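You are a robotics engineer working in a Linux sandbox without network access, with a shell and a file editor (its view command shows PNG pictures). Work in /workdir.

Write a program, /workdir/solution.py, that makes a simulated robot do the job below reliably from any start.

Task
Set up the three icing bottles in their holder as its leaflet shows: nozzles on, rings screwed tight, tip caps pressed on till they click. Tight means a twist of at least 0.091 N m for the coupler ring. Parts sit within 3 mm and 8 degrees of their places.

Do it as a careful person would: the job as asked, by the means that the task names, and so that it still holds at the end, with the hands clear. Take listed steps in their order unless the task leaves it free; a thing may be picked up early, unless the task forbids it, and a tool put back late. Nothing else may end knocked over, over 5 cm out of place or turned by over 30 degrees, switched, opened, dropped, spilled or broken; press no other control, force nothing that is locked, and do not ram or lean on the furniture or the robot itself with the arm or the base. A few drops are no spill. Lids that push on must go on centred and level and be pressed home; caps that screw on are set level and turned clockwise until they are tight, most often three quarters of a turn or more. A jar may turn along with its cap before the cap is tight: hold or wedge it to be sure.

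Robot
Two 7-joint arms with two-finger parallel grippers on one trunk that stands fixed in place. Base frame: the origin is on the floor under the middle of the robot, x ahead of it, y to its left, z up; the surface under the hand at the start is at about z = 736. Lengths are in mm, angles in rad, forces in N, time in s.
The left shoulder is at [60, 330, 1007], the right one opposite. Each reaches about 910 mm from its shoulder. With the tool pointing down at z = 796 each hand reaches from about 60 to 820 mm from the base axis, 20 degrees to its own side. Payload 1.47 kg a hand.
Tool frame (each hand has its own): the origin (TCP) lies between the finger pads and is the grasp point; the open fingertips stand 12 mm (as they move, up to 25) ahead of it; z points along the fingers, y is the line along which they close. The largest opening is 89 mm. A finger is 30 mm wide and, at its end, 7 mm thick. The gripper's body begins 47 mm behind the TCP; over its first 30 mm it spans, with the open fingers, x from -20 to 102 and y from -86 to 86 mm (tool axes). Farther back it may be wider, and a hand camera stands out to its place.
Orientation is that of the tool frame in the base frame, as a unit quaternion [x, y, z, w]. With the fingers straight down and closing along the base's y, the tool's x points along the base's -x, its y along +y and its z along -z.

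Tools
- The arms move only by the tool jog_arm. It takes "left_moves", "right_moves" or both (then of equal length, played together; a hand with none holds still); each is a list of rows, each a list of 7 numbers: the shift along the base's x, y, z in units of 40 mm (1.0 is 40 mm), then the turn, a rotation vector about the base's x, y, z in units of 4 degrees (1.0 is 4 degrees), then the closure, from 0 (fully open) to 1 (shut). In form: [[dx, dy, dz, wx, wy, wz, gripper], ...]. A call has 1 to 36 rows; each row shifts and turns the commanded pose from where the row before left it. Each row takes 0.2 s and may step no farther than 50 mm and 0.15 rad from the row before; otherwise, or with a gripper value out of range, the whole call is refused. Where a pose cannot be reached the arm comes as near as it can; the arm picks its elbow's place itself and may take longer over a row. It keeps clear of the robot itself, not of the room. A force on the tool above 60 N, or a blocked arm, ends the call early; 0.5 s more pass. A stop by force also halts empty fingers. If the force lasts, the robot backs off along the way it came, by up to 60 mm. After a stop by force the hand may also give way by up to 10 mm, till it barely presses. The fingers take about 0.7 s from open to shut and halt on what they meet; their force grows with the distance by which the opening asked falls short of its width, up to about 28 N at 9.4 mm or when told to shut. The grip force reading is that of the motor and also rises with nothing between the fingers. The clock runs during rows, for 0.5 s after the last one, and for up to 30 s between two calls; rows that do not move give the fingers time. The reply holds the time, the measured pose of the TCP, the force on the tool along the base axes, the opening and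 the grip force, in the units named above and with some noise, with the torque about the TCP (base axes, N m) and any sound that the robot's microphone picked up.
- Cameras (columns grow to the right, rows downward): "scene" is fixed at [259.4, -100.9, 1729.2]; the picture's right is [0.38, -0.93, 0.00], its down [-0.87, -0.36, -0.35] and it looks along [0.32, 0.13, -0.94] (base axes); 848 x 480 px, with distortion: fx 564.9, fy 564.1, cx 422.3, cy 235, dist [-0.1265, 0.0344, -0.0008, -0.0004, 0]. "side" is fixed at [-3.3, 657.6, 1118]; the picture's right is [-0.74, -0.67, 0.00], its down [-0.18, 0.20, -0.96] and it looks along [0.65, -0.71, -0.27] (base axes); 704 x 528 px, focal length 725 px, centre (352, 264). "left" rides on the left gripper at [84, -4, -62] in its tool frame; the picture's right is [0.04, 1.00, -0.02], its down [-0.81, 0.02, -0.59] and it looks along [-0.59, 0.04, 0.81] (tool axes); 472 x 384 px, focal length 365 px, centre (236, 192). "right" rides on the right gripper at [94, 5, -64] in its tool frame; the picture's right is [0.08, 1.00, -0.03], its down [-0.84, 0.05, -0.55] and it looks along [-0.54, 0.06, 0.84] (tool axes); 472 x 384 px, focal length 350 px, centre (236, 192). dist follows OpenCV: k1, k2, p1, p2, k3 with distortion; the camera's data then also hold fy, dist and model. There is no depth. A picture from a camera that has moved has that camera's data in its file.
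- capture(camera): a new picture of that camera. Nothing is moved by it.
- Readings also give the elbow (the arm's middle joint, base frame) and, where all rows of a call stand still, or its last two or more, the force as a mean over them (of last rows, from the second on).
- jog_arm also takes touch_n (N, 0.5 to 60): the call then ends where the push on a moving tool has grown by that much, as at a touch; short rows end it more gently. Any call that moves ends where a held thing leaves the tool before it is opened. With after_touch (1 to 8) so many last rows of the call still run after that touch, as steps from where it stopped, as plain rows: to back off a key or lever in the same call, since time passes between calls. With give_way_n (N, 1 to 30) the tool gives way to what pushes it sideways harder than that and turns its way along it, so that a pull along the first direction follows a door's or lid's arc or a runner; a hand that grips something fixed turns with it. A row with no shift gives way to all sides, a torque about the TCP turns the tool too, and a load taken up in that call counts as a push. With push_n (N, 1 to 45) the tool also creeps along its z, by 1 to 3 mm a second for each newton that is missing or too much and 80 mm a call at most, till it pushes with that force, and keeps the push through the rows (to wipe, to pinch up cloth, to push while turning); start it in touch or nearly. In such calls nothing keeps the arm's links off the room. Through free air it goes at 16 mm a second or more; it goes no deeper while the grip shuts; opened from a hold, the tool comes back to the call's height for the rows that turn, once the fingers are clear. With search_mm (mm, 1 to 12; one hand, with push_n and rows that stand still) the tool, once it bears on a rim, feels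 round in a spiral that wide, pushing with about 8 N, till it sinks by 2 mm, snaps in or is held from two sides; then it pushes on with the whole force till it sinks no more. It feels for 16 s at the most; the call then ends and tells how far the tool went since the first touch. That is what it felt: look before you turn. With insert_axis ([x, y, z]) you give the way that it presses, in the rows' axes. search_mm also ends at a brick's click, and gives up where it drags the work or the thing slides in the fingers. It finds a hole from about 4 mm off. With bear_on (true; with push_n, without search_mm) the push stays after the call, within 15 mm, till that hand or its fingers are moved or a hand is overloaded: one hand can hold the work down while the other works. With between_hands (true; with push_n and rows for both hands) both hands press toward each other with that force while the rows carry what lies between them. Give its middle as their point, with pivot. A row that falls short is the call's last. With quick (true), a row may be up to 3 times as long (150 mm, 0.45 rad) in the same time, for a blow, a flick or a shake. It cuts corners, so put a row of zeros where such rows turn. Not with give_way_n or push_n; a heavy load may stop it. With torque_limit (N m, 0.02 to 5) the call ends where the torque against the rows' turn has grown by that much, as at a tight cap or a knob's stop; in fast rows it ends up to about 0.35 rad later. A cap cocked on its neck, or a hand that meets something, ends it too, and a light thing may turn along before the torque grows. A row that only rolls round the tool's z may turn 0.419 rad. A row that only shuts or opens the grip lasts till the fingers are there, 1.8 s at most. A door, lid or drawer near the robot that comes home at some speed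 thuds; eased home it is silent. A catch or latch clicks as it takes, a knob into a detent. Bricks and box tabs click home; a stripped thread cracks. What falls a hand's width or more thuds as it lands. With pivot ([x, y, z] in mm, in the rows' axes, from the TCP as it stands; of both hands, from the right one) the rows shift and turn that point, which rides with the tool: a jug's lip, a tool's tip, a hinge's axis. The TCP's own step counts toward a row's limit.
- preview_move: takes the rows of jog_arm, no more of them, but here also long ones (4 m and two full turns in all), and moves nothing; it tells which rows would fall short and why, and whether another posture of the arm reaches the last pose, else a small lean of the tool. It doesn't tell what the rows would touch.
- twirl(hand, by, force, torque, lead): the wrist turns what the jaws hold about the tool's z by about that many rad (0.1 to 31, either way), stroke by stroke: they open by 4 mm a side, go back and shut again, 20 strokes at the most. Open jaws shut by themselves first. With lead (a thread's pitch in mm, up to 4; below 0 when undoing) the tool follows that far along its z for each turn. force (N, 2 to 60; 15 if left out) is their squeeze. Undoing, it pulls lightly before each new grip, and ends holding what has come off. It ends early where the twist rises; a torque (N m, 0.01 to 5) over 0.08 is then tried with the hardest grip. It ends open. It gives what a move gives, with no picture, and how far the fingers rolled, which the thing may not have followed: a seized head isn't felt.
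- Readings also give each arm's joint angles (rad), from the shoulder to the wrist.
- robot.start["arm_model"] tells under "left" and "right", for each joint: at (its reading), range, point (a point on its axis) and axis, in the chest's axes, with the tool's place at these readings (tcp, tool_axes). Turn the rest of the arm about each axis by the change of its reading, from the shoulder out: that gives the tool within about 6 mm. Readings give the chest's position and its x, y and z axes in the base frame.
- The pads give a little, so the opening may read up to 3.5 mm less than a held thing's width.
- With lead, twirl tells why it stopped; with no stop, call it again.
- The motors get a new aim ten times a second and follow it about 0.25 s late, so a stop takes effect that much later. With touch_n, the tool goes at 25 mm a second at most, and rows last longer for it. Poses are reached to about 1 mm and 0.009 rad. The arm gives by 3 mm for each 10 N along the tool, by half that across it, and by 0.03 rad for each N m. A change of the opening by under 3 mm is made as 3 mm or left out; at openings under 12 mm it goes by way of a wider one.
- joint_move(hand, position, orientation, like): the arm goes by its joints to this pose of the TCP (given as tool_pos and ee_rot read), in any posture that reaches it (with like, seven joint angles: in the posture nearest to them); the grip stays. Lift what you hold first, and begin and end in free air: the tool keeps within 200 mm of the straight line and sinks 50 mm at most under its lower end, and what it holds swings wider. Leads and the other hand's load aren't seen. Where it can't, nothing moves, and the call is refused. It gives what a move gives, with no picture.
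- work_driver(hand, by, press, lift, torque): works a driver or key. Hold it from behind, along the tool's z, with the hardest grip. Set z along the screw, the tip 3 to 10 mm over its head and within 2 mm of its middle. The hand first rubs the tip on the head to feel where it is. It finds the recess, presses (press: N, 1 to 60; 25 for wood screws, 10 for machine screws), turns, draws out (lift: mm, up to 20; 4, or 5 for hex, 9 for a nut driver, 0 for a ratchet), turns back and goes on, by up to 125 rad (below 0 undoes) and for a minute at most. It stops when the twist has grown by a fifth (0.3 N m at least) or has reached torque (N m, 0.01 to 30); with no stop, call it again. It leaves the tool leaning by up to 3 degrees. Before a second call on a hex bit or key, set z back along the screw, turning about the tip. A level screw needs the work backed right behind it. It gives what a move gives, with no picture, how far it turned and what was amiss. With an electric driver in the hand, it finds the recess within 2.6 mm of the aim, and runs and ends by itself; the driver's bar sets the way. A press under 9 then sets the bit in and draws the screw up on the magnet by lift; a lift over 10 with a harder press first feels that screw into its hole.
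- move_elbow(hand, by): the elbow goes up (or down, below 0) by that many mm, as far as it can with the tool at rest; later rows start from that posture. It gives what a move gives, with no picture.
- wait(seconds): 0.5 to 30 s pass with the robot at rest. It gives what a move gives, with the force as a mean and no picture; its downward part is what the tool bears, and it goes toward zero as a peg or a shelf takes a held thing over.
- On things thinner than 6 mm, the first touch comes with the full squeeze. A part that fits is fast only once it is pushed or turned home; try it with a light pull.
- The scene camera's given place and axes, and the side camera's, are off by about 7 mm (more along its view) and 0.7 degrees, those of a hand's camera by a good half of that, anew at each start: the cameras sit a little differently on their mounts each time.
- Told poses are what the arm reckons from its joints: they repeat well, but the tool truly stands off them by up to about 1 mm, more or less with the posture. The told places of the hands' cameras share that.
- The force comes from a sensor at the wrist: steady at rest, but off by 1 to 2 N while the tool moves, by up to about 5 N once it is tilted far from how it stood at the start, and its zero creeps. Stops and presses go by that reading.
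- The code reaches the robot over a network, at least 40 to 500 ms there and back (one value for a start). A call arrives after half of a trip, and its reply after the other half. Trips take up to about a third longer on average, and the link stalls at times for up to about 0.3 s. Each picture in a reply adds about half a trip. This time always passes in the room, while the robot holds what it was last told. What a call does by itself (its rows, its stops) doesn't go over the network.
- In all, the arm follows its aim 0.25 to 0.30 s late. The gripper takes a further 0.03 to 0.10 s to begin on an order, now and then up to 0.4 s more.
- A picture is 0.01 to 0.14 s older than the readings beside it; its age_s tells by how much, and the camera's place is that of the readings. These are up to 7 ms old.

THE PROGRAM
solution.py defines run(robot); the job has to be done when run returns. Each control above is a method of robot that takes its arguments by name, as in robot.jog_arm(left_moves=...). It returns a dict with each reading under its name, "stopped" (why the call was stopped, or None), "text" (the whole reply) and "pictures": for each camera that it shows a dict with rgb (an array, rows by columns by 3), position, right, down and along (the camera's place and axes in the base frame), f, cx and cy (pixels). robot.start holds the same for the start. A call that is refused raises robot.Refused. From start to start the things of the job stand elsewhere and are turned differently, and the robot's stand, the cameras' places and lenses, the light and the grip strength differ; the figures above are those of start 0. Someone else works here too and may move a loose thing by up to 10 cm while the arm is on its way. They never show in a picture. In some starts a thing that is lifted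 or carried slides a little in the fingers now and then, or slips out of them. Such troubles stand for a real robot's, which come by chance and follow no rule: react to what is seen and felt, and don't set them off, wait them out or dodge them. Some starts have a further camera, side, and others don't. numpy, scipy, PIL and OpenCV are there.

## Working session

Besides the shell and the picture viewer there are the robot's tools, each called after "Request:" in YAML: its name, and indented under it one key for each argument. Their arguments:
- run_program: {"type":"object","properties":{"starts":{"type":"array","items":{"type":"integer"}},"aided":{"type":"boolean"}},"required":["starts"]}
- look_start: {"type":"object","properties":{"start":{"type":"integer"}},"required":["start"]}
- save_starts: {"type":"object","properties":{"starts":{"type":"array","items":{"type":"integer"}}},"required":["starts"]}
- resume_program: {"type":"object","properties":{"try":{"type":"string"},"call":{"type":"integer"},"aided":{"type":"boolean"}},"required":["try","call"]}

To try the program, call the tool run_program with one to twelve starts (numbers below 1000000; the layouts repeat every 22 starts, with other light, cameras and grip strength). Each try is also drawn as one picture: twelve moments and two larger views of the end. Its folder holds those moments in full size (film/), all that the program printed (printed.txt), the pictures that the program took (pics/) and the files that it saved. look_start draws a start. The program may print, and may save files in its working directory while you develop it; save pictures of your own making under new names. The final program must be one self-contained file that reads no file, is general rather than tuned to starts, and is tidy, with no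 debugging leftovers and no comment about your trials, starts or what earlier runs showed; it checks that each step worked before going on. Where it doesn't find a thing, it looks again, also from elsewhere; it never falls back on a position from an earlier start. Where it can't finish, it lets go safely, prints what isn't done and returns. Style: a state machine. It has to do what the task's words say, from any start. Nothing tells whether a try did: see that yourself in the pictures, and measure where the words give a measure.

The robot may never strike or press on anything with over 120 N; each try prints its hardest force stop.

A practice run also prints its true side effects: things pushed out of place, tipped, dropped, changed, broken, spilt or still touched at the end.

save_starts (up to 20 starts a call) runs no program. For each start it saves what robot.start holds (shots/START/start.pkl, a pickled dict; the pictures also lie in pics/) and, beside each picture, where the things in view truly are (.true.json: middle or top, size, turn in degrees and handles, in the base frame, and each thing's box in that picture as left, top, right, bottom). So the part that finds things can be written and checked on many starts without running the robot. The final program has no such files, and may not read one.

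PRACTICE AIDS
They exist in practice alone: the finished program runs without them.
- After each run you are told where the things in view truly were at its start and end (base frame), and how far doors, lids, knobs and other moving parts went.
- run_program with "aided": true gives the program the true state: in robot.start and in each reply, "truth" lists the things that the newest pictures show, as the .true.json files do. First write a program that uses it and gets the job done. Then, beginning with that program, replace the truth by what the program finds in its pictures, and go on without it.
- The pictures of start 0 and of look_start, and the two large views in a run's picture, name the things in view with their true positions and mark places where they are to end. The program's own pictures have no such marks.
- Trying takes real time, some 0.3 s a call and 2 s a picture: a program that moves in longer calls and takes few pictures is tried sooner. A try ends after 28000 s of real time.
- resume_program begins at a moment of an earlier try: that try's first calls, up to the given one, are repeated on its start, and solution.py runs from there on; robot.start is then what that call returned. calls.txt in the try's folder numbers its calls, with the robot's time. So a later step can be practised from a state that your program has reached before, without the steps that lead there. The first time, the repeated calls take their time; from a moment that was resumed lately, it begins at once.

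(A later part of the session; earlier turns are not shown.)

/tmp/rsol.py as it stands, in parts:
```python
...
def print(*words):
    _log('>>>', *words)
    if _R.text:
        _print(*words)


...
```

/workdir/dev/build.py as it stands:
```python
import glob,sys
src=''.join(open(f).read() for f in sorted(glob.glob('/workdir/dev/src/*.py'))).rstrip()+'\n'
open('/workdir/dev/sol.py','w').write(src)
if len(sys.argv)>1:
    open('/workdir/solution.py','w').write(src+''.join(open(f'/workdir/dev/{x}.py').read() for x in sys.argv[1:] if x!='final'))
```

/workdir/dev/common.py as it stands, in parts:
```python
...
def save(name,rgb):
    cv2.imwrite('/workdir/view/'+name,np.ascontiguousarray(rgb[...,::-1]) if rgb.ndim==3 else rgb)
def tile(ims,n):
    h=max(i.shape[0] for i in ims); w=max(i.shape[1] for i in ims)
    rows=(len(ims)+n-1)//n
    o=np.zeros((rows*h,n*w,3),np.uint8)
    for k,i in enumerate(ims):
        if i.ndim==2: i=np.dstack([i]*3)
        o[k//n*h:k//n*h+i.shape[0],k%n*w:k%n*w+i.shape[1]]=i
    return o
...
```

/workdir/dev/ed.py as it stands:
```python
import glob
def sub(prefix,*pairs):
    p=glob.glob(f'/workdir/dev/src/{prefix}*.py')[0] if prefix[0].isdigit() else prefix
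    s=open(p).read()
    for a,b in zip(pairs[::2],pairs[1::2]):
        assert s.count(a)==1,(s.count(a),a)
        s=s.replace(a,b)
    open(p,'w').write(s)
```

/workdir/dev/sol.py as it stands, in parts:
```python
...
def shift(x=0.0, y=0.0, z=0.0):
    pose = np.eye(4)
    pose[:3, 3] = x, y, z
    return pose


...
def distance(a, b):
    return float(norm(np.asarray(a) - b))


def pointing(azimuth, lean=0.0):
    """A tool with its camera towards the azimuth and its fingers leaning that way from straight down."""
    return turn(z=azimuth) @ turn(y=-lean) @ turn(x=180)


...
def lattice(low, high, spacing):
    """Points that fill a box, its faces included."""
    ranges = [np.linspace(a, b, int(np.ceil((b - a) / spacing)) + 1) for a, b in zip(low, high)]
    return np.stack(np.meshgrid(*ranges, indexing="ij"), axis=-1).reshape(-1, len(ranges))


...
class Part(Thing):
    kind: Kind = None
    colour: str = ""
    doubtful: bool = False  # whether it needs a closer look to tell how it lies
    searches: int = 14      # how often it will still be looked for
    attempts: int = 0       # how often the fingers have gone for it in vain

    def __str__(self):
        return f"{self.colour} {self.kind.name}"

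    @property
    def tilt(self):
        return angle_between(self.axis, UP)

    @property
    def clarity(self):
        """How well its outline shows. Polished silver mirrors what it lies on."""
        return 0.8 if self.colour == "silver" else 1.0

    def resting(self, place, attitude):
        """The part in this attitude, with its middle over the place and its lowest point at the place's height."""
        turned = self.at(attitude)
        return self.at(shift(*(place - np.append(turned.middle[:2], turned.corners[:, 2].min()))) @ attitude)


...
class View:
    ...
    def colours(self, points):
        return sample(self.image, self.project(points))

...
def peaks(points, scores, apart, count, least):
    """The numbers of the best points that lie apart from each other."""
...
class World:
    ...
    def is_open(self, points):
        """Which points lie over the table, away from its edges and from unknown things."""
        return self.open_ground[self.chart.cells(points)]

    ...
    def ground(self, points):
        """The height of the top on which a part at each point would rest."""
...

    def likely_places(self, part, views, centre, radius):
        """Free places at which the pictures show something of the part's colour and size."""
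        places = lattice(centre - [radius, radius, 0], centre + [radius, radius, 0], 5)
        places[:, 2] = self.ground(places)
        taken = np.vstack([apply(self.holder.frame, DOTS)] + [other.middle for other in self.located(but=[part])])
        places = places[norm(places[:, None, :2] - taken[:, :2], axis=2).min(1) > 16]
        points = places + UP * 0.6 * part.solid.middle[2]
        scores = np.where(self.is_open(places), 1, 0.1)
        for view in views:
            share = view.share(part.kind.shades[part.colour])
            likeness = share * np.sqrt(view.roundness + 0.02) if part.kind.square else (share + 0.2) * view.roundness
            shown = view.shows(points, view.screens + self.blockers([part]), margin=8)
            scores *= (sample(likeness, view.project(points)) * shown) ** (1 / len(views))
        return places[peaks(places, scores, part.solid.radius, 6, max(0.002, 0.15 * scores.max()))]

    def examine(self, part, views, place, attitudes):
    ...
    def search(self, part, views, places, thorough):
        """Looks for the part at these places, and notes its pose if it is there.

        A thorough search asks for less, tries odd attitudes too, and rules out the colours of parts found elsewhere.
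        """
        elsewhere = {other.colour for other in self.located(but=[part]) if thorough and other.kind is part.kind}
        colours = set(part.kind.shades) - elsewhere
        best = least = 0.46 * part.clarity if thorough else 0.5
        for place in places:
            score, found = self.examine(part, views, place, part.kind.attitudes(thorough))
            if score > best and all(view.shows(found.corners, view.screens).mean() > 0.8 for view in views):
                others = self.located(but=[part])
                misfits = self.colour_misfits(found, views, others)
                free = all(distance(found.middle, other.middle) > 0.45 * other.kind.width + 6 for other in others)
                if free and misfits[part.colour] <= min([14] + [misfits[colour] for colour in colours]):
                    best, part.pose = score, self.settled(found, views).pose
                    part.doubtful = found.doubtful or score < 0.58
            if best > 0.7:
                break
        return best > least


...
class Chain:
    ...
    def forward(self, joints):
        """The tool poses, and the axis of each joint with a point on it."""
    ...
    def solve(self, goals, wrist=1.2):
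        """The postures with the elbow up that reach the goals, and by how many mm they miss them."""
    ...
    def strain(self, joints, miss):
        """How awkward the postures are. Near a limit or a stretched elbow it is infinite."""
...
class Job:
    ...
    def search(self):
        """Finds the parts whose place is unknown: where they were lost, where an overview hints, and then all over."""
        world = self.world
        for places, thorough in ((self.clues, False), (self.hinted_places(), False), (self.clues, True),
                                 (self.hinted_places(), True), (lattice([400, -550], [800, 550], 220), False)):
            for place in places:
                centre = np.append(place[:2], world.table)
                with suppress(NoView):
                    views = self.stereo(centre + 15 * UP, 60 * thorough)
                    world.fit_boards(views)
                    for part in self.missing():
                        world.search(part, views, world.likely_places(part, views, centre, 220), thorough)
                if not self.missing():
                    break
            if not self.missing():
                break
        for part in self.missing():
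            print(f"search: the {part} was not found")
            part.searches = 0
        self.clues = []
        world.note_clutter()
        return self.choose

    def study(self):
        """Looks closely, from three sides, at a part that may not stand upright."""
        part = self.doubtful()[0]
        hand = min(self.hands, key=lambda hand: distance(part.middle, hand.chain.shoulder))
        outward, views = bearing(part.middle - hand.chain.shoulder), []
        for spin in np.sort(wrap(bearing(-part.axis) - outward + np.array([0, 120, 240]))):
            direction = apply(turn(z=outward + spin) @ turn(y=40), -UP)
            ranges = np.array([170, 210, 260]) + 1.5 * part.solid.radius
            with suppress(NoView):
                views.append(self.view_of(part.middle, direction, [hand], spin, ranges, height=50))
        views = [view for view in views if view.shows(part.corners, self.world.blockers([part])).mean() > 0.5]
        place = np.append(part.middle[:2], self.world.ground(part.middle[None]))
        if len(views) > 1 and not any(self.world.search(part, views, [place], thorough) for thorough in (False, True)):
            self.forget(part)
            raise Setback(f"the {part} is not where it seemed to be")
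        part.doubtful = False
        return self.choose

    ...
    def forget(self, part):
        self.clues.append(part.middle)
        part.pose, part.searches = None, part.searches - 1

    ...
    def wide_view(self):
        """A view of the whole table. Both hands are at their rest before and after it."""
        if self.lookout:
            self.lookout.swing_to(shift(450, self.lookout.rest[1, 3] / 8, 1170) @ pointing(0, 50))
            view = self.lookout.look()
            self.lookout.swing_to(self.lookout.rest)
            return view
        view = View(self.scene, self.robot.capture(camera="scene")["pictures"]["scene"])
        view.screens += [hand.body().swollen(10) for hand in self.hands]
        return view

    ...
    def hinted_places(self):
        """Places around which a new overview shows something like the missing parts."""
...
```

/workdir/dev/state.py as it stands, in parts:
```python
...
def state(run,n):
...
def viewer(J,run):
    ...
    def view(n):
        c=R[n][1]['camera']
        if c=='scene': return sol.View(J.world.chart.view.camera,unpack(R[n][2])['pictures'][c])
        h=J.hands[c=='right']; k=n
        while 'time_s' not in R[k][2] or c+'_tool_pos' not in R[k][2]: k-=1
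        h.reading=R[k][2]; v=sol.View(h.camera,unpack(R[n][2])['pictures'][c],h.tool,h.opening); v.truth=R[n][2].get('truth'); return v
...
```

Request:
run_program:
  starts: [1,6,12,13]
  aided: true

```text
start 1: the program ran to its end; ended at 1566 s after 861 calls; force stops 0; side effects: none; picture: runs/025_start1/film.png
truly, at the start (base frame, mm): bottle holder middle [585.0, -81.0, 762.0], turned 161.0 degrees; pink icing bottle middle [698.0, 172.0, 804.0], turned 174.0 degrees; star nozzle middle [681.0, -423.0, 768.0], turned 115.0 degrees; blue icing bottle middle [748.0, 57.0, 804.0], turned 10.0 degrees; writing nozzle middle [680.0, -520.0, 761.0], turned -19.0 degrees; green icing bottle middle [653.0, 65.0, 804.0], turned -123.0 degrees; leaf nozzle middle [649.0, -410.0, 768.0], turned 111.0 degrees; coupler ring middle [581.0, -364.0, 760.0], turned 128.0 degrees; pink tip cap middle [512.0, -521.0, 761.0], turned 61.0 degrees; coupler ring middle [574.0, -447.0, 760.0], turned -24.0 degrees; blue tip cap middle [523.0, -440.0, 761.0], turned -45.0 degrees; coupler ring middle [556.0, -505.0, 760.0], turned 28.0 degrees; green tip cap middle [535.0, -335.0, 761.0], turned -57.0 degrees; nozzle board middle [585.0, -450.0, 749.0], turned -109.0 degrees; bottle board middle [712.0, 116.0, 749.0], turned -86.0 degrees; tea towel middle [404.0, -707.0, 765.0], its own corners [[537.0, -723.0, 746.0], [479.0, -660.0, 746.0], [265.0, -730.0, 746.0], [369.0, -715.0, 772.0]], 21% lying open
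truly, at the end (base frame, mm): bottle holder middle [584.0, -81.0, 762.0], turned 159.0 degrees; pink icing bottle middle [659.0, -117.0, 804.0], turned 67.0 degrees; star nozzle middle [659.0, -117.0, 863.0], turned 161.0 degrees; blue icing bottle middle [581.0, -87.0, 804.0], turned -22.0 degrees; writing nozzle middle [581.0, -88.0, 863.0], turned 10.0 degrees; green icing bottle middle [504.0, -58.0, 804.0], turned -113.0 degrees; leaf nozzle middle [504.0, -58.0, 863.0], turned 127.0 degrees; coupler ring middle [581.0, -87.0, 843.0], turned 42.0 degrees; pink tip cap middle [659.0, -117.0, 874.0], turned 99.0 degrees; coupler ring middle [659.0, -117.0, 843.0], turned -104.0 degrees; blue tip cap middle [581.0, -88.0, 874.0], turned -6.0 degrees; coupler ring middle [504.0, -58.0, 843.0], turned -52.0 degrees; green tip cap middle [504.0, -58.0, 874.0], turned -24.0 degrees; nozzle board middle [585.0, -450.0, 749.0], turned -109.0 degrees; tea towel middle [404.0, -707.0, 765.0], its own corners [[537.0, -723.0, 746.0], [479.0, -660.0, 746.0], [265.0, -730.0, 746.0], [369.0, -715.0, 772.0]], 21% lying open; pink t-shirt middle [626.0, 444.0, 777.0], its own corners (two of the hem, then the upper outer ends) [[704.0, 432.0, 746.0], [632.0, 439.0, 746.0], [598.0, 550.0, 746.0], [664.0, 357.0, 746.0]], the middle of its top edge [548.0, 483.0, 750.0], 20% lying open
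STRESS {'rng': Generator(PCG64) at 0x7FF59BD16EA0, 'blind': True, 'at': {np.int64(2), np.int64(4), np.int64(14)}, 'n': 0}
study: the gold nozzle is not where it seemed to be
study: the silver nozzle is not where it seemed to be
STRESS holder belief moved by [-62.  57.   0.   0.   0.  -3.] at 2
put_on: the holder is not where it was
STRESS holder belief moved by [-23. -39.   0.   0.   0.  -4.] at 4
put_on: the holder is not where it was
STRESS holder belief moved by [ -9. -32.   0.   0.   0.   1.] at 14
put_on: the holder is not where it was
Done: the three bottles stand in the holder with their nozzles, tight rings and clicked caps.

start 6: the program ran to its end; ended at 852 s after 516 calls; force stops 0; side effects: none; picture: runs/025_start6/film.png
truly, at the start (base frame, mm): bottle holder middle [665.0, 162.0, 762.0], turned 22.0 degrees; blue icing bottle middle [602.0, 320.0, 803.0], turned -101.0 degrees; star nozzle middle [728.0, -70.0, 769.0], turned -69.0 degrees; pink icing bottle middle [625.0, 444.0, 803.0], turned 118.0 degrees; writing nozzle middle [630.0, -214.0, 769.0], turned -149.0 degrees; green icing bottle middle [747.0, 480.0, 803.0], turned 38.0 degrees; leaf nozzle middle [756.0, -88.0, 769.0], turned 14.0 degrees; coupler ring middle [748.0, -245.0, 761.0], turned 10.0 degrees; blue tip cap middle [652.0, -86.0, 762.0], turned -110.0 degrees; coupler ring middle [585.0, -109.0, 761.0], turned 0.0 degrees; pink tip cap middle [622.0, -42.0, 762.0], turned -1.0 degrees; coupler ring middle [657.0, -196.0, 761.0], turned 150.0 degrees; green tip cap middle [725.0, -227.0, 762.0], turned -108.0 degrees; tea towel middle [541.0, -447.0, 766.0], its own corners [[676.0, -437.0, 747.0], [606.0, -386.0, 747.0], [410.0, -496.0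, 747.0], [509.0, -461.0, 773.0]], 21% lying open; bottle board middle [692.0, 406.0, 750.0], turned -87.0 degrees
truly, at the end (base frame, mm): bottle holder middle [666.0, 162.0, 762.0], turned 21.0 degrees; blue icing bottle middle [589.0, 139.0, 803.0], turned -71.0 degrees; star nozzle middle [589.0, 139.0, 859.0], turned 16.0 degrees; pink icing bottle middle [663.0, 168.0, 803.0], turned 111.0 degrees; writing nozzle middle [663.0, 168.0, 859.0], turned -13.0 degrees; green icing bottle middle [737.0, 197.0, 803.0], turned 20.0 degrees; leaf nozzle middle [737.0, 198.0, 859.0], turned 34.0 degrees; coupler ring middle [663.0, 168.0, 840.0], turned -60.0 degrees; blue tip cap middle [589.0, 139.0, 870.0], turned -91.0 degrees; coupler ring middle [589.0, 139.0, 840.0], turned -86.0 degrees; pink tip cap middle [663.0, 168.0, 870.0], turned 21.0 degrees; coupler ring middle [737.0, 197.0, 840.0], turned 114.0 degrees; green tip cap middle [737.0, 198.0, 870.0], turned -76.0 degrees; tea towel middle [541.0, -447.0, 766.0], its own corners [[676.0, -437.0, 747.0], [606.0, -386.0, 747.0], [410.0, -496.0, 747.0], [509.0, -461.0, 773.0]], 21% lying open
STRESS {'rng': Generator(PCG64) at 0x7F18535F2EA0, 'blind': True, 'at': {np.int64(10), np.int64(12), np.int64(6)}, 'n': 0}
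STRESS holder belief moved by [ 40. -40.   0.   0.   0. -11.] at 6
put_on: the holder is not where it was
check: the holder is not where it was
STRESS holder belief moved by [-61. -49.   0.   0.   0.   1.] at 10
screw: the holder is not where it was
STRESS holder belief moved by [ 77.  18.   0.   0.   0. -15.] at 12
put_on: the white ring can't reach its place in this grip
put_on: the white ring can't reach its place in this grip
check: the holder is not where it was
Done: the three bottles stand in the holder with their nozzles, tight rings and clicked caps.

start 12: the program ran to its end; ended at 2074 s after 904 calls; force stops 0; side effects: none; picture: runs/025_start12/film.png
truly, at the start (base frame, mm): bottle holder middle [638.0, 25.0, 758.0], turned -163.0 degrees; blue icing bottle middle [784.0, 230.0, 801.0], turned -50.0 degrees; star nozzle middle [700.0, -142.0, 757.0], turned -99.0 degrees; green icing bottle middle [703.0, 355.0, 801.0], turned 171.0 degrees; writing nozzle middle [683.0, -209.0, 765.0], turned -8.0 degrees; pink icing bottle middle [835.0, 328.0, 801.0], turned -155.0 degrees; leaf nozzle middle [563.0, -301.0, 765.0], turned 116.0 degrees; coupler ring middle [566.0, -337.0, 756.0], turned 84.0 degrees; blue tip cap middle [727.0, -362.0, 750.0], turned -51.0 degrees; coupler ring middle [719.0, -240.0, 756.0], turned 173.0 degrees; green tip cap middle [781.0, -174.0, 750.0], turned -160.0 degrees; coupler ring middle [671.0, -278.0, 756.0], turned 75.0 degrees; pink tip cap middle [731.0, -296.0, 758.0], turned 18.0 degrees; nozzle board middle [643.0, -257.0, 745.0], turned -85.0 degrees; tea towel middle [478.0, -533.0, 761.0], its own corners [[613.0, -540.0, 742.0], [550.0, -481.0, 742.0], [341.0, -566.0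, 742.0], [444.0, -543.0, 768.0]], 21% lying open; bottle board middle [722.0, 296.0, 745.0], turned -111.0 degrees
truly, at the end (base frame, mm): bottle holder middle [638.0, 25.0, 758.0], turned -163.0 degrees; blue icing bottle middle [719.0, 42.0, 800.0], turned 14.0 degrees; star nozzle middle [718.0, 42.0, 858.0], turned -140.0 degrees; green icing bottle middle [640.0, 18.0, 800.0], turned -163.0 degrees; writing nozzle middle [640.0, 19.0, 858.0], turned 19.0 degrees; pink icing bottle middle [561.0, -6.0, 800.0], turned 107.0 degrees; leaf nozzle middle [561.0, -6.0, 858.0], turned -39.0 degrees; coupler ring middle [569.0, -337.0, 756.0], turned 84.0 degrees; blue tip cap middle [727.0, -362.0, 750.0], turned -51.0 degrees; coupler ring middle [719.0, 42.0, 839.0], turned 69.0 degrees; green tip cap middle [781.0, -174.0, 750.0], turned -160.0 degrees; coupler ring middle [673.0, -278.0, 756.0], turned 76.0 degrees; pink tip cap middle [734.0, -296.0, 758.0], turned 18.0 degrees; tea towel middle [478.0, -533.0, 761.0], its own corners [[613.0, -540.0, 742.0], [550.0, -481.0, 742.0], [341.0, -566.0, 742.0], [444.0, -543.0, 768.0]], 21% lying open
STRESS {'rng': Generator(PCG64) at 0x7F3714916EA0, 'blind': True, 'at': {np.int64(0), np.int64(1), np.int64(8)}, 'n': 0}
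search: the blue cap was not found
search: the pink cap was not found
search: the white ring was not found
search: the white ring was not found
STRESS holder belief moved by [11. 37.  0.  0.  0. -5.] at 0
put_on: the holder is not where it was
STRESS holder belief moved by [60. -5.  0.  0.  0. 12.] at 1
put_on: the blue bottle can't reach its place in this grip
put_on: the blue bottle can't reach its place in this grip
put_on: the holder is not where it was
take: the fingers met something on their way to the black nozzle
take: the fingers met something on their way to the black nozzle
take: the fingers met something on their way to the black nozzle
nudge: no hand can get at the black nozzle
study: the black nozzle is not where it seemed to be
STRESS holder belief moved by [ 45. -62.   0.   0.   0.   9.] at 8
put_on: the holder is not where it was
Not done: the blue bottle has no cap; the green bottle has no ring; the pink bottle has no ring.

start 13: the program ran to its end; ended at 1198 s after 714 calls; force stops 0; side effects: none; picture: runs/025_start13/film.png
truly, at the start (base frame, mm): bottle holder middle [651.0, -8.0, 767.0], turned -5.0 degrees; pink icing bottle middle [768.0, 308.0, 810.0], turned 123.0 degrees; star nozzle middle [627.0, -172.0, 774.0], turned 48.0 degrees; green icing bottle middle [646.0, 187.0, 810.0], turned 49.0 degrees; writing nozzle middle [754.0, -177.0, 774.0], turned 48.0 degrees; blue icing bottle middle [663.0, 321.0, 810.0], turned -144.0 degrees; leaf nozzle middle [741.0, -347.0, 774.0], turned 118.0 degrees; coupler ring middle [677.0, -203.0, 765.0], turned 34.0 degrees; pink tip cap middle [702.0, -286.0, 767.0], turned -148.0 degrees; coupler ring middle [644.0, -248.0, 765.0], turned 41.0 degrees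; green tip cap middle [758.0, -232.0, 767.0], turned 115.0 degrees; coupler ring middle [627.0, -309.0, 765.0], turned -28.0 degrees; blue tip cap middle [598.0, -238.0, 767.0], turned -168.0 degrees; tea towel middle [478.0, -550.0, 769.0], its own corners [[612.0, -560.0, 750.0], [551.0, -500.0, 750.0], [341.0, -580.0, 750.0], [444.0, -560.0, 777.0]], 21% lying open; nozzle board middle [657.0, -255.0, 753.0], turned -97.0 degrees; bottle board middle [764.0, 263.0, 753.0], turned -92.0 degrees
truly, at the end (base frame, mm): bottle holder middle [652.0, -9.0, 767.0], turned -5.0 degrees; pink icing bottle middle [568.0, 6.0, 810.0], turned 83.0 degrees; star nozzle middle [568.0, 6.0, 870.0], turned 81.0 degrees; green icing bottle middle [653.0, -2.0, 810.0], turned 174.0 degrees; writing nozzle middle [653.0, -2.0, 870.0], turned 67.0 degrees; blue icing bottle middle [736.0, -9.0, 810.0], turned 175.0 degrees; leaf nozzle middle [741.0, -347.0, 774.0], turned 118.0 degrees; coupler ring middle [568.0, 6.0, 850.0], turned 139.0 degrees; pink tip cap middle [568.0, 6.0, 882.0], turned -113.0 degrees; coupler ring middle [653.0, -2.0, 850.0], turned 110.0 degrees; green tip cap middle [653.0, -2.0, 882.0], turned 179.0 degrees; coupler ring middle [627.0, -309.0, 765.0], turned -28.0 degrees; blue tip cap middle [598.0, -238.0, 767.0], turned -168.0 degrees; tea towel middle [478.0, -550.0, 769.0], its own corners [[612.0, -560.0, 750.0], [551.0, -500.0, 750.0], [341.0, -580.0, 750.0], [444.0, -560.0, 777.0]], 21% lying open
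STRESS {'rng': Generator(PCG64) at 0x7F381E1EEF80, 'blind': True, 'at': {np.int64(9), np.int64(12), np.int64(4)}, 'n': 0}
search: the black nozzle was not found
study: the white ring is not where it seemed to be
STRESS holder belief moved by [53. 10.  0.  0.  0.  1.] at 4
put_on: the holder is not where it was
STRESS holder belief moved by [-47.  35.   0.   0.   0.  12.] at 9
screw: the holder is not where it was
STRESS holder belief moved by [-26.  21.   0.   0.   0.   7.] at 12
put_on: the holder is not where it was
Not done: the blue bottle has no nozzle.
```

```bash
cd /workdir/dev; python3 build.py final; grep -c STRESS ../solution.py; for r in 025_start12 025_start13; do echo == $r; grep -E "found|>>>|stereo" ../runs/$r/log.txt | sed -E 's/ +/ /g; s/\[ /[/g; s/^\[[0-9]+ //; s/ err.*tilt/ tilt/' | cut -c1-60 | sed '/not found/q' | tr '\n' ';'; echo; done
```

```text
0
== 025_start12
#2] >>> STRESS {'rng': Generator(PCG64) at 0x7F3714916EA0, ';#51] stereo [767.8 315.5 754.7];#51] found blue bottle 0.90 tilt 0/0 ;#51] found green bottle 0.85 tilt 0/0 ;#51] found pink bottle 0.90 tilt 0/0 ;#59] stereo [742.8 -209.5 754.7];#59] found green cap 0.96 tilt 0/0 ;#59] found white ring 0.86 tilt 0/0 ;#59] found gold nozzle 0.83 tilt 0/0 ;#59] found silver nozzle 0.79 tilt 0/0 ;#65] stereo [867.8 -24.5 754.7];#75] stereo [807.8 210.5 754.7];#83] stereo [497.8 -169.5 754.7];#89] stereo [632.8 35.5 754.7];#101] stereo [837.8 293. 754.7];#109] stereo [702.8 -229.5 754.7];#117] stereo [922.8 375.5 754.7];#122] stereo [862.8 -49.5 754.7];#132] stereo [492.8 -169.5 754.7];#138] stereo [400. -550. 754.7];#144] stereo [400. -330. 754.7];#144] found black nozzle 0.80 tilt 0/0 ;#150] stereo [400. -110. 754.7];#158] stereo [400. 110. 754.7];#164] stereo [400. 330. 754.7];#170] stereo [400.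 550. 754.7];#178] stereo [600. -550. 754.7];#184] stereo [600. -330. 754.7];#190] stereo [600. -110. 754.7];#200] stereo [600. 110. 754.7];#206] stereo [600. 330. 754.7];#212] stereo [600. 550. 754.7];#220] stereo [800. -550. 754.7];#226] stereo [800. -330. 754.7];#232] stereo [800. -110. 754.7];#242] stereo [800. 110. 754.7];#248] stereo [800. 330. 754.7];#254] stereo [800. 550. 754.7];#254] >>> search: the blue cap was not found;
== 025_start13
#2] >>> STRESS {'rng': Generator(PCG64) at 0x7F381E1EEF80, ';#51] stereo [746.2 331.6 763.7];#51] found blue bottle 0.87 tilt 0/0 ;#51] found pink bottle 0.88 tilt 0/0 ;#59] stereo [683.7 -208.4 763.7];#59] found blue cap 0.79 tilt 0/0 ;#59] found green cap 0.78 tilt 0/0 ;#59] found pink cap 0.71 tilt 0/0 ;#59] found white ring 0.72 tilt 0/0 ;#59] found white ring 0.73 tilt 0/0 ;#59] found gold nozzle 0.70 tilt 0/0 ;#59] found silver nozzle 0.71 tilt 0/0 ;#67] stereo [568.7 211.6 763.7];#67] found green bottle 0.73 tilt 90/90 doubtful;#73] stereo [906.2 146.6 763.7];#73] found white ring 0.50 tilt 81/0 doubtful;#79] stereo [566.2 -13.4 763.7];#90] stereo [561.2 -13.4 763.7];#96] stereo [841.2 336.6 763.7];#104] stereo [626.2 -248.4 763.7];#110] stereo [400. -550. 763.7];#116] stereo [400. -330. 763.7];#122] stereo [400. -110. 763.7];#130] stereo [400. 110. 763.7];#136] stereo [400. 330. 763.7];#142] stereo [400. 550. 763.7];#150] stereo [600. -550. 763.7];#156] stereo [600. -330. 763.7];#162] stereo [600. -110. 763.7];#172] stereo [600. 110. 763.7];#178] stereo [600. 330. 763.7];#184] stereo [600. 550. 763.7];#192] stereo [800. -550. 763.7];#198] stereo [800. -330. 763.7];#204] stereo [800. -110. 763.7];#214] stereo [800. 110. 763.7];#220] stereo [800. 330. 763.7];#226] stereo [800. 550. 763.7];#226] >>> search: the black nozzle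 was not found;
```

```bash
cd /workdir/dev; cat > t40.py <<'E'
from state import *
np.set_printoptions(precision=0,suppress=True,linewidth=200)
run,n,shots,centre=sys.argv[1],int(sys.argv[2]),list(map(int,sys.argv[3].split(','))),list(map(float,sys.argv[4].split(',')))
J=state(run,n); W=J.world; V=viewer(J,run); views=[V(k) for k in shots]
print('boards',[b.middle for b in W.boards])
for part in [p for p in W.parts if p.pose is None]:
    places=W.likely_places(part,views,np.array([*centre,W.table]),220)
    ok=W.search(part,views,places,False)
    print(part,ok,[(*map(int,p[:2]),int(o)) for p,o in zip(places,W.is_open(places))])
print([(t['name'][:9],*map(int,t['centre'][:2]),int(W.is_open(np.array(t['centre'])))) for t in views[-1].truth if t['name'][-3:] in('cap','ing','zle')])
c=W.chart; im=c.view.colours(c.points).reshape(*c.shape,3).astype(np.uint8); m=im.copy(); m[~W.open_ground.reshape(c.shape)]//=3
save(run+'.png',tile([c.view.image.astype(np.uint8),cv2.resize(m[::-1,::-1],(472,384))]+[v.image.astype(np.uint8) for v in views],4))
E
(timeout 560 python3 t40.py 025_start12 66 181,184 600,-330 > /tmp/o12 2>&1) & (sleep 5; timeout 550 python3 t40.py 025_start13 80 153,156 600,-330 >/tmp/o13 2>&1); wait; cat /tmp/o12 /tmp/o13; python3 -c "
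import cv2,numpy as np
cv2.imwrite('/workdir/view/a.png',np.vstack([cv2.imread(f'/workdir/view/025_start{k}.png') for k in (12,13)]))"
```

```text
end of record
boards [array([720.7, 298.6, 743.7]), array([ 640.7, -229.1,  743.7])]
blue cap False [(705, -225, 1), (700, -240, 1), (700, -210, 1), (690, -225, 1), (695, -160, 1), (710, -155, 1)]
pink cap False [(705, -225, 1), (700, -240, 1), (700, -210, 1), (690, -225, 1), (695, -160, 1), (710, -155, 1)]
white ring False [(705, -225, 1), (700, -245, 1), (700, -160, 1), (700, -205, 1), (685, -225, 1), (680, -190, 1)]
white ring False [(705, -225, 1), (700, -245, 1), (700, -160, 1), (700, -205, 1), (685, -225, 1), (680, -190, 1)]
black nozzle False [(700, -240, 1), (695, -220, 1), (695, -160, 1), (670, -220, 1), (715, -215, 1), (700, -200, 1)]
[('star nozz', 700, -142, 1), ('writing n', 683, -209, 1), ('leaf nozz', 563, -301, 0), ('coupler r', 566, -337, 0), ('blue tip ', 727, -362, 0), ('coupler r', 719, -240, 1), ('green tip', 781, -174, 1), ('coupler r', 671, -278, 0), ('pink tip ', 731, -296, 0)]
end of record
boards [array([763.3, 263.5, 752.7]), array([ 657.5, -238. ,  752.7])]
black nozzle False [(670, -220, 1), (735, -180, 1), (650, -225, 1), (625, -250, 1), (665, -240, 1), (655, -265, 1)]
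[('star nozz', 627, -172, 1), ('writing n', 754, -177, 1), ('leaf nozz', 741, -347, 0), ('coupler r', 677, -203, 1), ('pink tip ', 702, -286, 0), ('coupler r', 644, -248, 1), ('green tip', 758, -232, 1), ('coupler r', 627, -309, 0), ('blue tip ', 598, -238, 1)]
```

View /workdir/view/a.png

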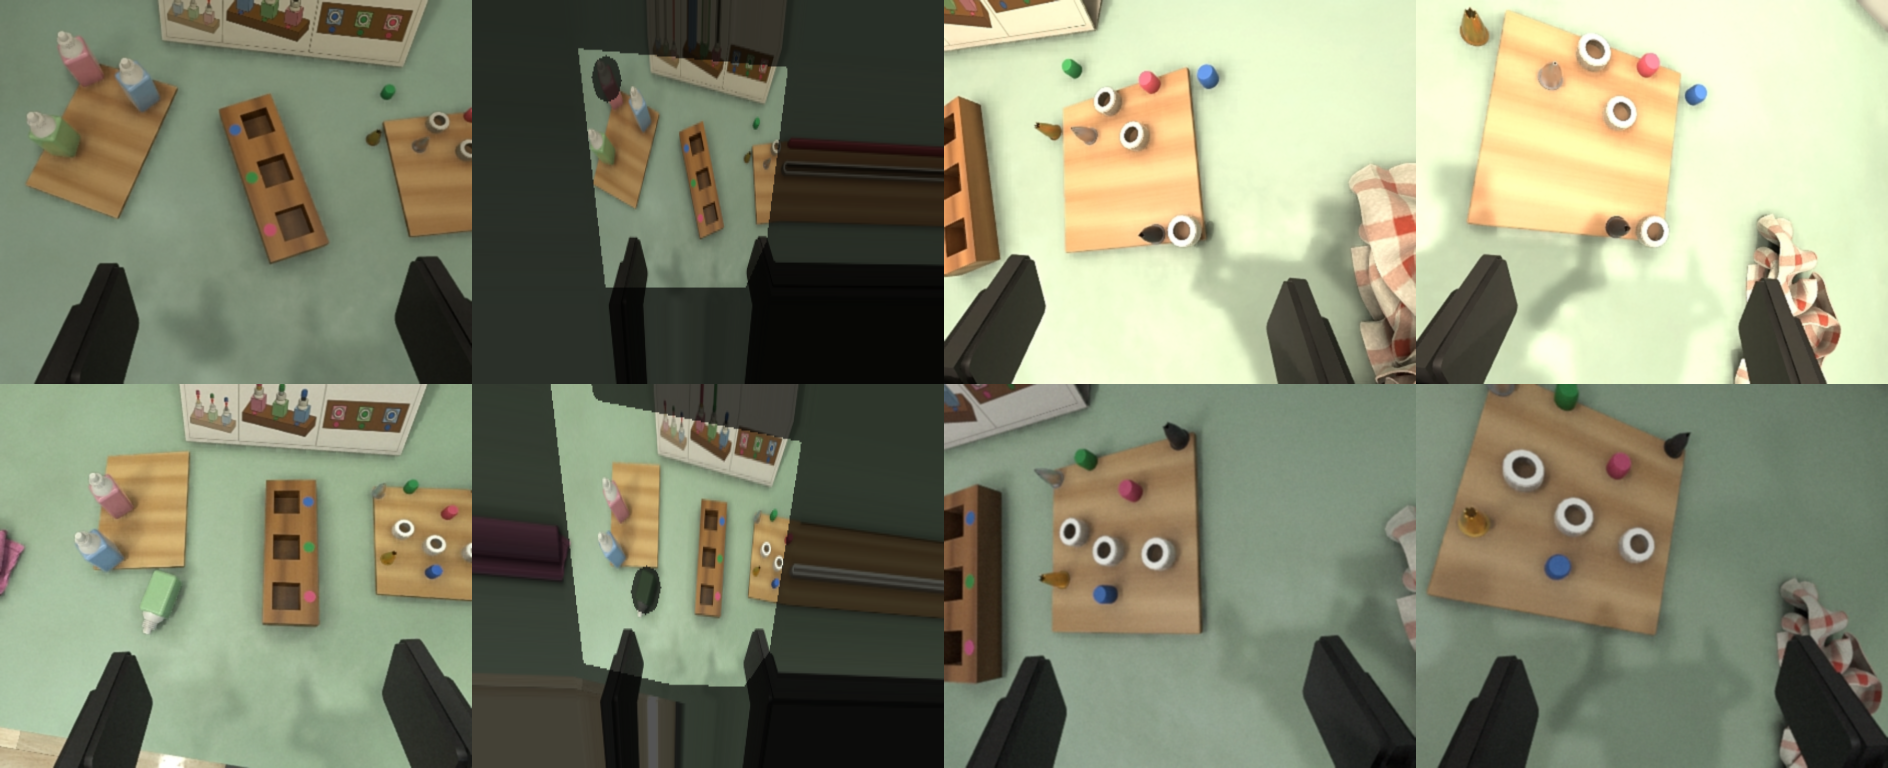

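```bash
cd /workdir/dev; python3 - <<'E'
import ed
ed.sub('45','''    def likely_places(self, part, views, centre, radius):
        """Free places at which the pictures show something of the part's colour and size."""
''','''    def likely_places(self, part, views, centre, radius, anywhere=False):
        """Free places at which the pictures show something of the part's colour and size, mainly on open ground."""
''','''        scores = np.where(self.is_open(places), 1, 0.1)
''','''        is_open = self.is_open(places)
        scores = np.where(is_open, 1, 0.1)
''','''        return places[peaks(places, scores, part.solid.radius, 6, max(0.002, 0.15 * scores.max()))]
''','''        chosen = peaks(places, scores, part.solid.radius, 6, max(0.002, 0.15 * scores.max()))
        if anywhere:
            chosen += [k for k in peaks(places, scores * ~is_open, 30, 15, 0.0005) if k not in chosen]
        return places[chosen]
''','''                if free and misfits[part.colour] <= min([14] + [misfits[colour] for colour in colours]):
''','''                credible = score > 0.6 or sum(distance(found.middle, phantom) < 20 for phantom in part.phantoms) < 2
                if free and credible and misfits[part.colour] <= min([14] + [misfits[colour] for colour in colours]):
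''')
ed.sub('25','''    attempts: int = 0       # how often the fingers have gone for it in vain
''','''    attempts: int = 0       # how often the fingers have gone for it in vain
    phantoms: tuple = ()    # the places at which it seemed to be until a closer look
''')
ed.sub('70','''        for places, thorough in ((self.clues, False), (self.hinted_places(), False), (self.clues, True),
                                 (self.hinted_places(), True), (lattice([400, -550], [800, 550], 220), False)):
''','''        all_over = lattice([400, -550], [800, 550], 220)
        for places, thorough in ((self.clues, False), (self.hinted_places(), False), (self.clues, True),
                                 (self.hinted_places(), True), (all_over, False)):
''','''                        world.search(part, views, world.likely_places(part, views, centre, 220), thorough)
''','''                        likely = world.likely_places(part, views, centre, 220, anywhere=places is all_over)
                        world.search(part, views, likely, thorough)
''','''for thorough in (False, True)):
            self.forget(part)
''','''for thorough in (False, True)):
            part.phantoms += (part.middle,)
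            self.forget(part)
''','''shift(450, self.lookout.rest[1, 3] / 8, 1170) @ pointing(0, 50))''','''shift(430, 0, self.lookout.chain.shoulder[2] + 320) @ pointing(0, 48))''')
E
python3 build.py final; sed -i 's/W.table\]),220)/W.table]),220,True)/; s/print(part,ok,\[.*$/print(part,ok,len(places),ok and part.middle)/' t40.py
(timeout 560 python3 t40.py 025_start12 66 181,184 600,-330 > /tmp/o12 2>&1) & (timeout 250 python3 t40.py 025_start13 80 153,156 600,-330 >/tmp/o13 2>&1;  timeout 250 python3 t40.py 023_start1 158 153,156 600,-550 >/tmp/o1 2>&1); wait; grep -hv "^\[(" /tmp/o12 /tmp/o13 /tmp/o1; python3 - <<'E'
from state import *
J=state('025_start13',80)
for h in J.hands:
    g=sol.shift(430,0,h.chain.shoulder[2]+320)@sol.pointing(0,48); q,m=h.chain.solve(g[None]); print(q.round(2),m.round(2),h.chain.strain(q,m),(g@h.lens)[:3,2:].round(2).T,h.chain.forward(q)[2][0,[3,5]].round())
E
```

```text
boards [array([721., 299., 744.]), array([ 641., -229.,  744.])]
blue cap True 21 [ 726. -360.  749.]
pink cap True 21 [ 730. -295.  757.]
white ring True 21 [ 565. -335.  756.]
white ring True 21 [ 670. -277.  756.]
black nozzle True 21 [ 562. -300.  765.]
boards [array([763., 263., 753.]), array([ 658., -238.,  753.])]
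black nozzle True 21 [ 740. -347.  774.]
boards [array([712., 116., 749.])]
white ring True 17 [ 575. -447.  760.]
[[ 1.03 -0.19  0.    1.52 -0.71  1.36  1.02]] [0.] [3.07] [[   0.25    0.06   -0.97]
 [ 444.65    1.2  1443.6 ]] [[  58.  333. 1305.]
 [ 220.   65. 1463.]]
[[ 1.03 -0.19  0.    1.52 -0.71  1.36  1.02]] [0.] [3.07] [[   0.27   -0.05   -0.96]
 [ 441.99    3.6  1437.51]] [[  58. -333. 1305.]
 [ 220.  -65. 1463.]]
```

```bash
cd /workdir/dev; python3 - <<'E'
import ed
ed.sub('70','''        self.holder_lost = False
        self.setbacks = 0
''','''        self.holder_lost = self.searched_again = False
        self.setbacks = 0
''','''        """Looks over the finished bottles once more."""
''','''        """Looks once more for the parts that were given up, and over the finished bottles."""
        lost = [part for part in self.world.parts if part.pose is None]
        if lost and not self.searched_again:
            self.searched_again = True
            for part in lost:
                part.searches = 5
            return self.search
''')
E
python3 build.py debug stress2; awk 'length>120' sol.py; timeout 400 python3 replay.py 022_start41 2>&1 | tail -2
```

```text
[756 #453] >>> Done: the three bottles stand in the holder with their nozzles, tight rings and clicked caps.
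[756 #453] END cpu 98
```

Request:
run_program:
  starts: [12,13,7,14]
  aided: true

```text
start 12: the program ran to its end; ended at 1116 s after 573 calls; force stops 0; side effects: none; picture: runs/026_start12/film.png
truly, at the start (base frame, mm): bottle holder middle [638.0, 25.0, 758.0], turned -163.0 degrees; blue icing bottle middle [784.0, 230.0, 801.0], turned -50.0 degrees; star nozzle middle [700.0, -142.0, 757.0], turned -99.0 degrees; green icing bottle middle [703.0, 355.0, 801.0], turned 171.0 degrees; writing nozzle middle [683.0, -209.0, 765.0], turned -8.0 degrees; pink icing bottle middle [835.0, 328.0, 801.0], turned -155.0 degrees; leaf nozzle middle [563.0, -301.0, 765.0], turned 116.0 degrees; coupler ring middle [566.0, -337.0, 756.0], turned 84.0 degrees; blue tip cap middle [727.0, -362.0, 750.0], turned -51.0 degrees; coupler ring middle [719.0, -240.0, 756.0], turned 173.0 degrees; green tip cap middle [781.0, -174.0, 750.0], turned -160.0 degrees; coupler ring middle [671.0, -278.0, 756.0], turned 75.0 degrees; pink tip cap middle [731.0, -296.0, 758.0], turned 18.0 degrees; nozzle board middle [643.0, -257.0, 745.0], turned -85.0 degrees; tea towel middle [478.0, -533.0, 761.0], its own corners [[613.0, -540.0, 742.0], [550.0, -481.0, 742.0], [341.0, -566.0, 742.0], [444.0, -543.0, 768.0]], 21% lying open; bottle board middle [722.0, 296.0, 745.0], turned -111.0 degrees
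truly, at the end (base frame, mm): bottle holder middle [638.0, 25.0, 758.0], turned -163.0 degrees; blue icing bottle middle [720.0, 43.0, 800.0], turned 16.0 degrees; star nozzle middle [719.0, 43.0, 858.0], turned -133.0 degrees; green icing bottle middle [641.0, 19.0, 800.0], turned 106.0 degrees; writing nozzle middle [640.0, 19.0, 858.0], turned 18.0 degrees; pink icing bottle middle [562.0, -6.0, 800.0], turned 105.0 degrees; leaf nozzle middle [562.0, -6.0, 858.0], turned 74.0 degrees; coupler ring middle [641.0, 19.0, 839.0], turned 18.0 degrees; blue tip cap middle [719.0, 43.0, 870.0], turned 24.0 degrees; coupler ring middle [720.0, 43.0, 839.0], turned 95.0 degrees; green tip cap middle [640.0, 19.0, 870.0], turned -180.0 degrees; coupler ring middle [562.0, -6.0, 839.0], turned 4.0 degrees; pink tip cap middle [562.0, -6.0, 870.0], turned 42.0 degrees; tea towel middle [478.0, -533.0, 761.0], its own corners [[613.0, -540.0, 742.0], [550.0, -481.0, 742.0], [341.0, -566.0, 742.0], [444.0, -543.0, 768.0]], 21% lying open
STRESS {'rng': Generator(PCG64) at 0x7F2C7F7F6B20, 'blind': True, 'at': {np.int64(0), np.int64(1), np.int64(8)}, 'n': 0}
STRESS holder belief moved by [11. 37.  0.  0.  0. -5.] at 0
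put_on: the holder is not where it was
STRESS holder belief moved by [60. -5.  0.  0.  0. 12.] at 1
put_on: the blue bottle can't reach its place in this grip
put_on: the blue bottle can't reach its place in this grip
put_on: the holder is not where it was
STRESS holder belief moved by [ 45. -62.   0.   0.   0.   9.] at 8
put_on: the holder is not where it was
Done: the three bottles stand in the holder with their nozzles, tight rings and clicked caps.

start 13: the program ran to its end; ended at 2854 s after 1374 calls; force stops 0; side effects: none; picture: runs/026_start13/film.png
truly, at the start (base frame, mm): bottle holder middle [651.0, -8.0, 767.0], turned -5.0 degrees; pink icing bottle middle [768.0, 308.0, 810.0], turned 123.0 degrees; star nozzle middle [627.0, -172.0, 774.0], turned 48.0 degrees; green icing bottle middle [646.0, 187.0, 810.0], turned 49.0 degrees; writing nozzle middle [754.0, -177.0, 774.0], turned 48.0 degrees; blue icing bottle middle [663.0, 321.0, 810.0], turned -144.0 degrees; leaf nozzle middle [741.0, -347.0, 774.0], turned 118.0 degrees; coupler ring middle [677.0, -203.0, 765.0], turned 34.0 degrees; pink tip cap middle [702.0, -286.0, 767.0], turned -148.0 degrees; coupler ring middle [644.0, -248.0, 765.0], turned 41.0 degrees; green tip cap middle [758.0, -232.0, 767.0], turned 115.0 degrees; coupler ring middle [627.0, -309.0, 765.0], turned -28.0 degrees; blue tip cap middle [598.0, -238.0, 767.0], turned -168.0 degrees; tea towel middle [478.0, -550.0, 769.0], its own corners [[612.0, -560.0, 750.0], [551.0, -500.0, 750.0], [341.0, -580.0, 750.0], [444.0, -560.0, 777.0]], 21% lying open; nozzle board middle [657.0, -255.0, 753.0], turned -97.0 degrees; bottle board middle [764.0, 263.0, 753.0], turned -92.0 degrees
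truly, at the end (base frame, mm): bottle holder middle [652.0, -8.0, 767.0], turned -5.0 degrees; pink icing bottle middle [569.0, 6.0, 810.0], turned 85.0 degrees; star nozzle middle [569.0, 6.0, 870.0], turned 65.0 degrees; green icing bottle middle [653.0, -1.0, 810.0], turned -97.0 degrees; writing nozzle middle [653.0, -1.0, 870.0], turned 93.0 degrees; blue icing bottle middle [737.0, -8.0, 810.0], turned 174.0 degrees; leaf nozzle middle [738.0, -8.0, 870.0], turned 166.0 degrees; coupler ring middle [737.0, -8.0, 850.0], turned 141.0 degrees; pink tip cap middle [610.0, -23.0, 794.0], turned 110.0 degrees; coupler ring middle [569.0, 6.0, 850.0], turned 107.0 degrees; green tip cap middle [653.0, -1.0, 882.0], turned 143.0 degrees; coupler ring middle [653.0, -1.0, 850.0], turned 75.0 degrees; blue tip cap middle [738.0, -8.0, 882.0], turned -153.0 degrees; tea towel middle [478.0, -550.0, 769.0], its own corners [[612.0, -560.0, 750.0], [551.0, -500.0, 750.0], [341.0, -580.0, 750.0], [444.0, -560.0, 777.0]], 21% lying open
STRESS {'rng': Generator(PCG64) at 0x7EFDE011EB20, 'blind': True, 'at': {np.int64(9), np.int64(12), np.int64(4)}, 'n': 0}
study: the pink cap is not where it seemed to be
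study: the pink cap is not where it seemed to be
study: the white ring is not where it seemed to be
study: the white ring is not where it seemed to be
study: the white ring is not where it seemed to be
study: the white ring is not where it seemed to be
STRESS holder belief moved by [53. 10.  0.  0.  0.  1.] at 4
put_on: the holder is not where it was
take: the silver nozzle is not where it was
STRESS holder belief moved by [-47.  35.   0.   0.   0.  12.] at 9
put_on: the holder is not where it was
check: the holder is not where it was
STRESS holder belief moved by [-26.  21.   0.   0.   0.   7.] at 12
put_on: the holder is not where it was
check: the holder is not where it was
put_on: stopped in row 4 (right hand): the held thing left the tool; the commanded pose is now the measured one
put_on: stopped (right hand): the held thing left the tool; the commanded pose is now the measured one
nudge: no hand can get at the pink cap
nudge: no hand can get at the pink cap
nudge: no hand can get at the pink cap
nudge: no hand can get at the pink cap
take: the fingers met something on their way to the pink cap
nudge: no hand can get at the pink cap
take: the fingers met something on their way to the pink cap
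take: the fingers met something on their way to the pink cap
nudge: no hand can get at the pink cap
nudge: no hand can get at the pink cap
Not done: the pink bottle has no cap.

start 7: the program ran to its end; ended at 1143 s after 586 calls; force stops 0; side effects: none; picture: runs/026_start7/film.png
truly, at the start (base frame, mm): bottle holder middle [634.0, 88.0, 755.0], turned -88.0 degrees; blue icing bottle middle [701.0, 292.0, 796.0], turned -33.0 degrees; star nozzle middle [764.0, -164.0, 763.0], turned 25.0 degrees; green icing bottle middle [452.0, 325.0, 789.0], turned -18.0 degrees; writing nozzle middle [767.0, -209.0, 763.0], turned 124.0 degrees; pink icing bottle middle [673.0, 464.0, 789.0], turned -33.0 degrees; leaf nozzle middle [799.0, -68.0, 755.0], turned -2.0 degrees; coupler ring middle [706.0, -93.0, 746.0], turned -158.0 degrees; blue tip cap middle [646.0, -100.0, 748.0], turned 92.0 degrees; coupler ring middle [712.0, -213.0, 755.0], turned 168.0 degrees; green tip cap middle [734.0, -277.0, 756.0], turned -98.0 degrees; coupler ring middle [829.0, -265.0, 755.0], turned -166.0 degrees; pink tip cap middle [722.0, -304.0, 756.0], turned 95.0 degrees; nozzle board middle [734.0, -217.0, 743.0], turned -77.0 degrees; tea towel middle [676.0, -523.0, 759.0], its own corners [[805.0, -483.0, 740.0], [725.0, -450.0, 740.0], [560.0, -603.0, 740.0], [648.0, -546.0, 766.0]], 21% lying open
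truly, at the end (base frame, mm): bottle holder middle [633.0, 88.0, 755.0], turned -90.0 degrees; blue icing bottle middle [640.0, 168.0, 796.0], turned 88.0 degrees; star nozzle middle [640.0, 168.0, 853.0], turned 66.0 degrees; green icing bottle middle [640.0, 88.0, 796.0], turned -2.0 degrees; writing nozzle middle [640.0, 88.0, 853.0], turned 150.0 degrees; pink icing bottle middle [640.0, 8.0, 796.0], turned 178.0 degrees; leaf nozzle middle [641.0, 8.0, 853.0], turned 22.0 degrees; coupler ring middle [640.0, 88.0, 834.0], turned -107.0 degrees; blue tip cap middle [640.0, 168.0, 864.0], turned 83.0 degrees; coupler ring middle [640.0, 168.0, 834.0], turned -69.0 degrees; green tip cap middle [640.0, 88.0, 864.0], turned -93.0 degrees; coupler ring middle [640.0, 8.0, 834.0], turned -67.0 degrees; pink tip cap middle [641.0, 8.0, 864.0], turned 123.0 degrees; pink t-shirt middle [400.0, 615.0, 771.0], its own corners (two of the hem, then the upper outer ends) [[476.0, 637.0, 740.0], [408.0, 613.0, 740.0], [330.0, 700.0, 740.0], [470.0, 552.0, 740.0]], the middle of its top edge [313.0, 619.0, 744.0], 20% lying open
STRESS {'rng': Generator(PCG64) at 0x7F40D91E6B20, 'blind': True, 'at': {np.int64(8), np.int64(9), np.int64(2)}, 'n': 0}
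STRESS holder belief moved by [12. 24.  0.  0.  0. -3.] at 2
put_on: the holder is not where it was
STRESS holder belief moved by [-45. -10.   0.   0.   0.   2.] at 8
screw: the holder is not where it was
STRESS holder belief moved by [17. 29.  0.  0.  0. -0.] at 9
screw: the holder is not where it was
Done: the three bottles stand in the holder with their nozzles, tight rings and clicked caps.

start 14: the program ran to its end; ended at 1195 s after 637 calls; force stops 0; side effects: none; picture: runs/026_start14/film.png
truly, at the start (base frame, mm): bottle holder middle [620.0, -50.0, 751.0], turned 166.0 degrees; pink icing bottle middle [776.0, 305.0, 795.0], turned 126.0 degrees; star nozzle middle [714.0, -232.0, 758.0], turned 144.0 degrees; blue icing bottle middle [758.0, 204.0, 795.0], turned 42.0 degrees; writing nozzle middle [713.0, -391.0, 750.0], turned -20.0 degrees; green icing bottle middle [556.0, 275.0, 787.0], turned -99.0 degrees; leaf nozzle middle [734.0, -195.0, 758.0], turned 33.0 degrees; coupler ring middle [676.0, -160.0, 749.0], turned 122.0 degrees; pink tip cap middle [579.0, -258.0, 750.0], turned 77.0 degrees; coupler ring middle [637.0, -215.0, 749.0], turned -95.0 degrees; blue tip cap middle [707.0, -282.0, 750.0], turned 160.0 degrees; coupler ring middle [660.0, -269.0, 749.0], turned 39.0 degrees; green tip cap middle [595.0, -174.0, 750.0], turned -140.0 degrees; nozzle board middle [669.0, -229.0, 737.0], turned -105.0 degrees
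truly, at the end (base frame, mm): bottle holder middle [620.0, -49.0, 751.0], turned 164.0 degrees; pink icing bottle middle [702.0, -80.0, 795.0], turned 72.0 degrees; star nozzle middle [702.0, -80.0, 857.0], turned 155.0 degrees; blue icing bottle middle [618.0, -56.0, 795.0], turned 72.0 degrees; writing nozzle middle [618.0, -56.0, 857.0], turned 7.0 degrees; green icing bottle middle [535.0, -32.0, 795.0], turned -108.0 degrees; leaf nozzle middle [535.0, -32.0, 857.0], turned 15.0 degrees; coupler ring middle [535.0, -32.0, 836.0], turned 142.0 degrees; pink tip cap middle [702.0, -80.0, 869.0], turned 93.0 degrees; coupler ring middle [618.0, -56.0, 836.0], turned 175.0 degrees; blue tip cap middle [618.0, -56.0, 869.0], turned -169.0 degrees; coupler ring middle [702.0, -80.0, 836.0], turned -39.0 degrees; green tip cap middle [535.0, -32.0, 869.0], turned -129.0 degrees; tea towel middle [460.0, -574.0, 753.0], its own corners [[594.0, -582.0, 734.0], [532.0, -523.0, 734.0], [323.0, -607.0, 734.0], [426.0, -585.0, 760.0]], 21% lying open; pink t-shirt middle [607.0, 588.0, 764.0], its own corners (two of the hem, then the upper outer ends) [[686.0, 582.0, 734.0], [613.0, 584.0, 734.0], [572.0, 692.0, 734.0], [651.0, 504.0, 734.0]], the middle of its top edge [527.0, 622.0, 738.0], 20% lying open
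STRESS {'rng': Generator(PCG64) at 0x7F90357F2B20, 'blind': True, 'at': {np.int64(0), np.int64(13), np.int64(14)}, 'n': 0}
STRESS holder belief moved by [16. 66.  0.  0.  0. 13.] at 0
put_on: the holder is not where it was
STRESS holder belief moved by [  2. -66.   0.   0.   0.  -8.] at 13
put_on: the holder is not where it was
STRESS holder belief moved by [-15. -46.   0.   0.   0.  13.] at 14
put_on: the holder is not where it was
Done: the three bottles stand in the holder with their nozzles, tight rings and clicked caps.
```

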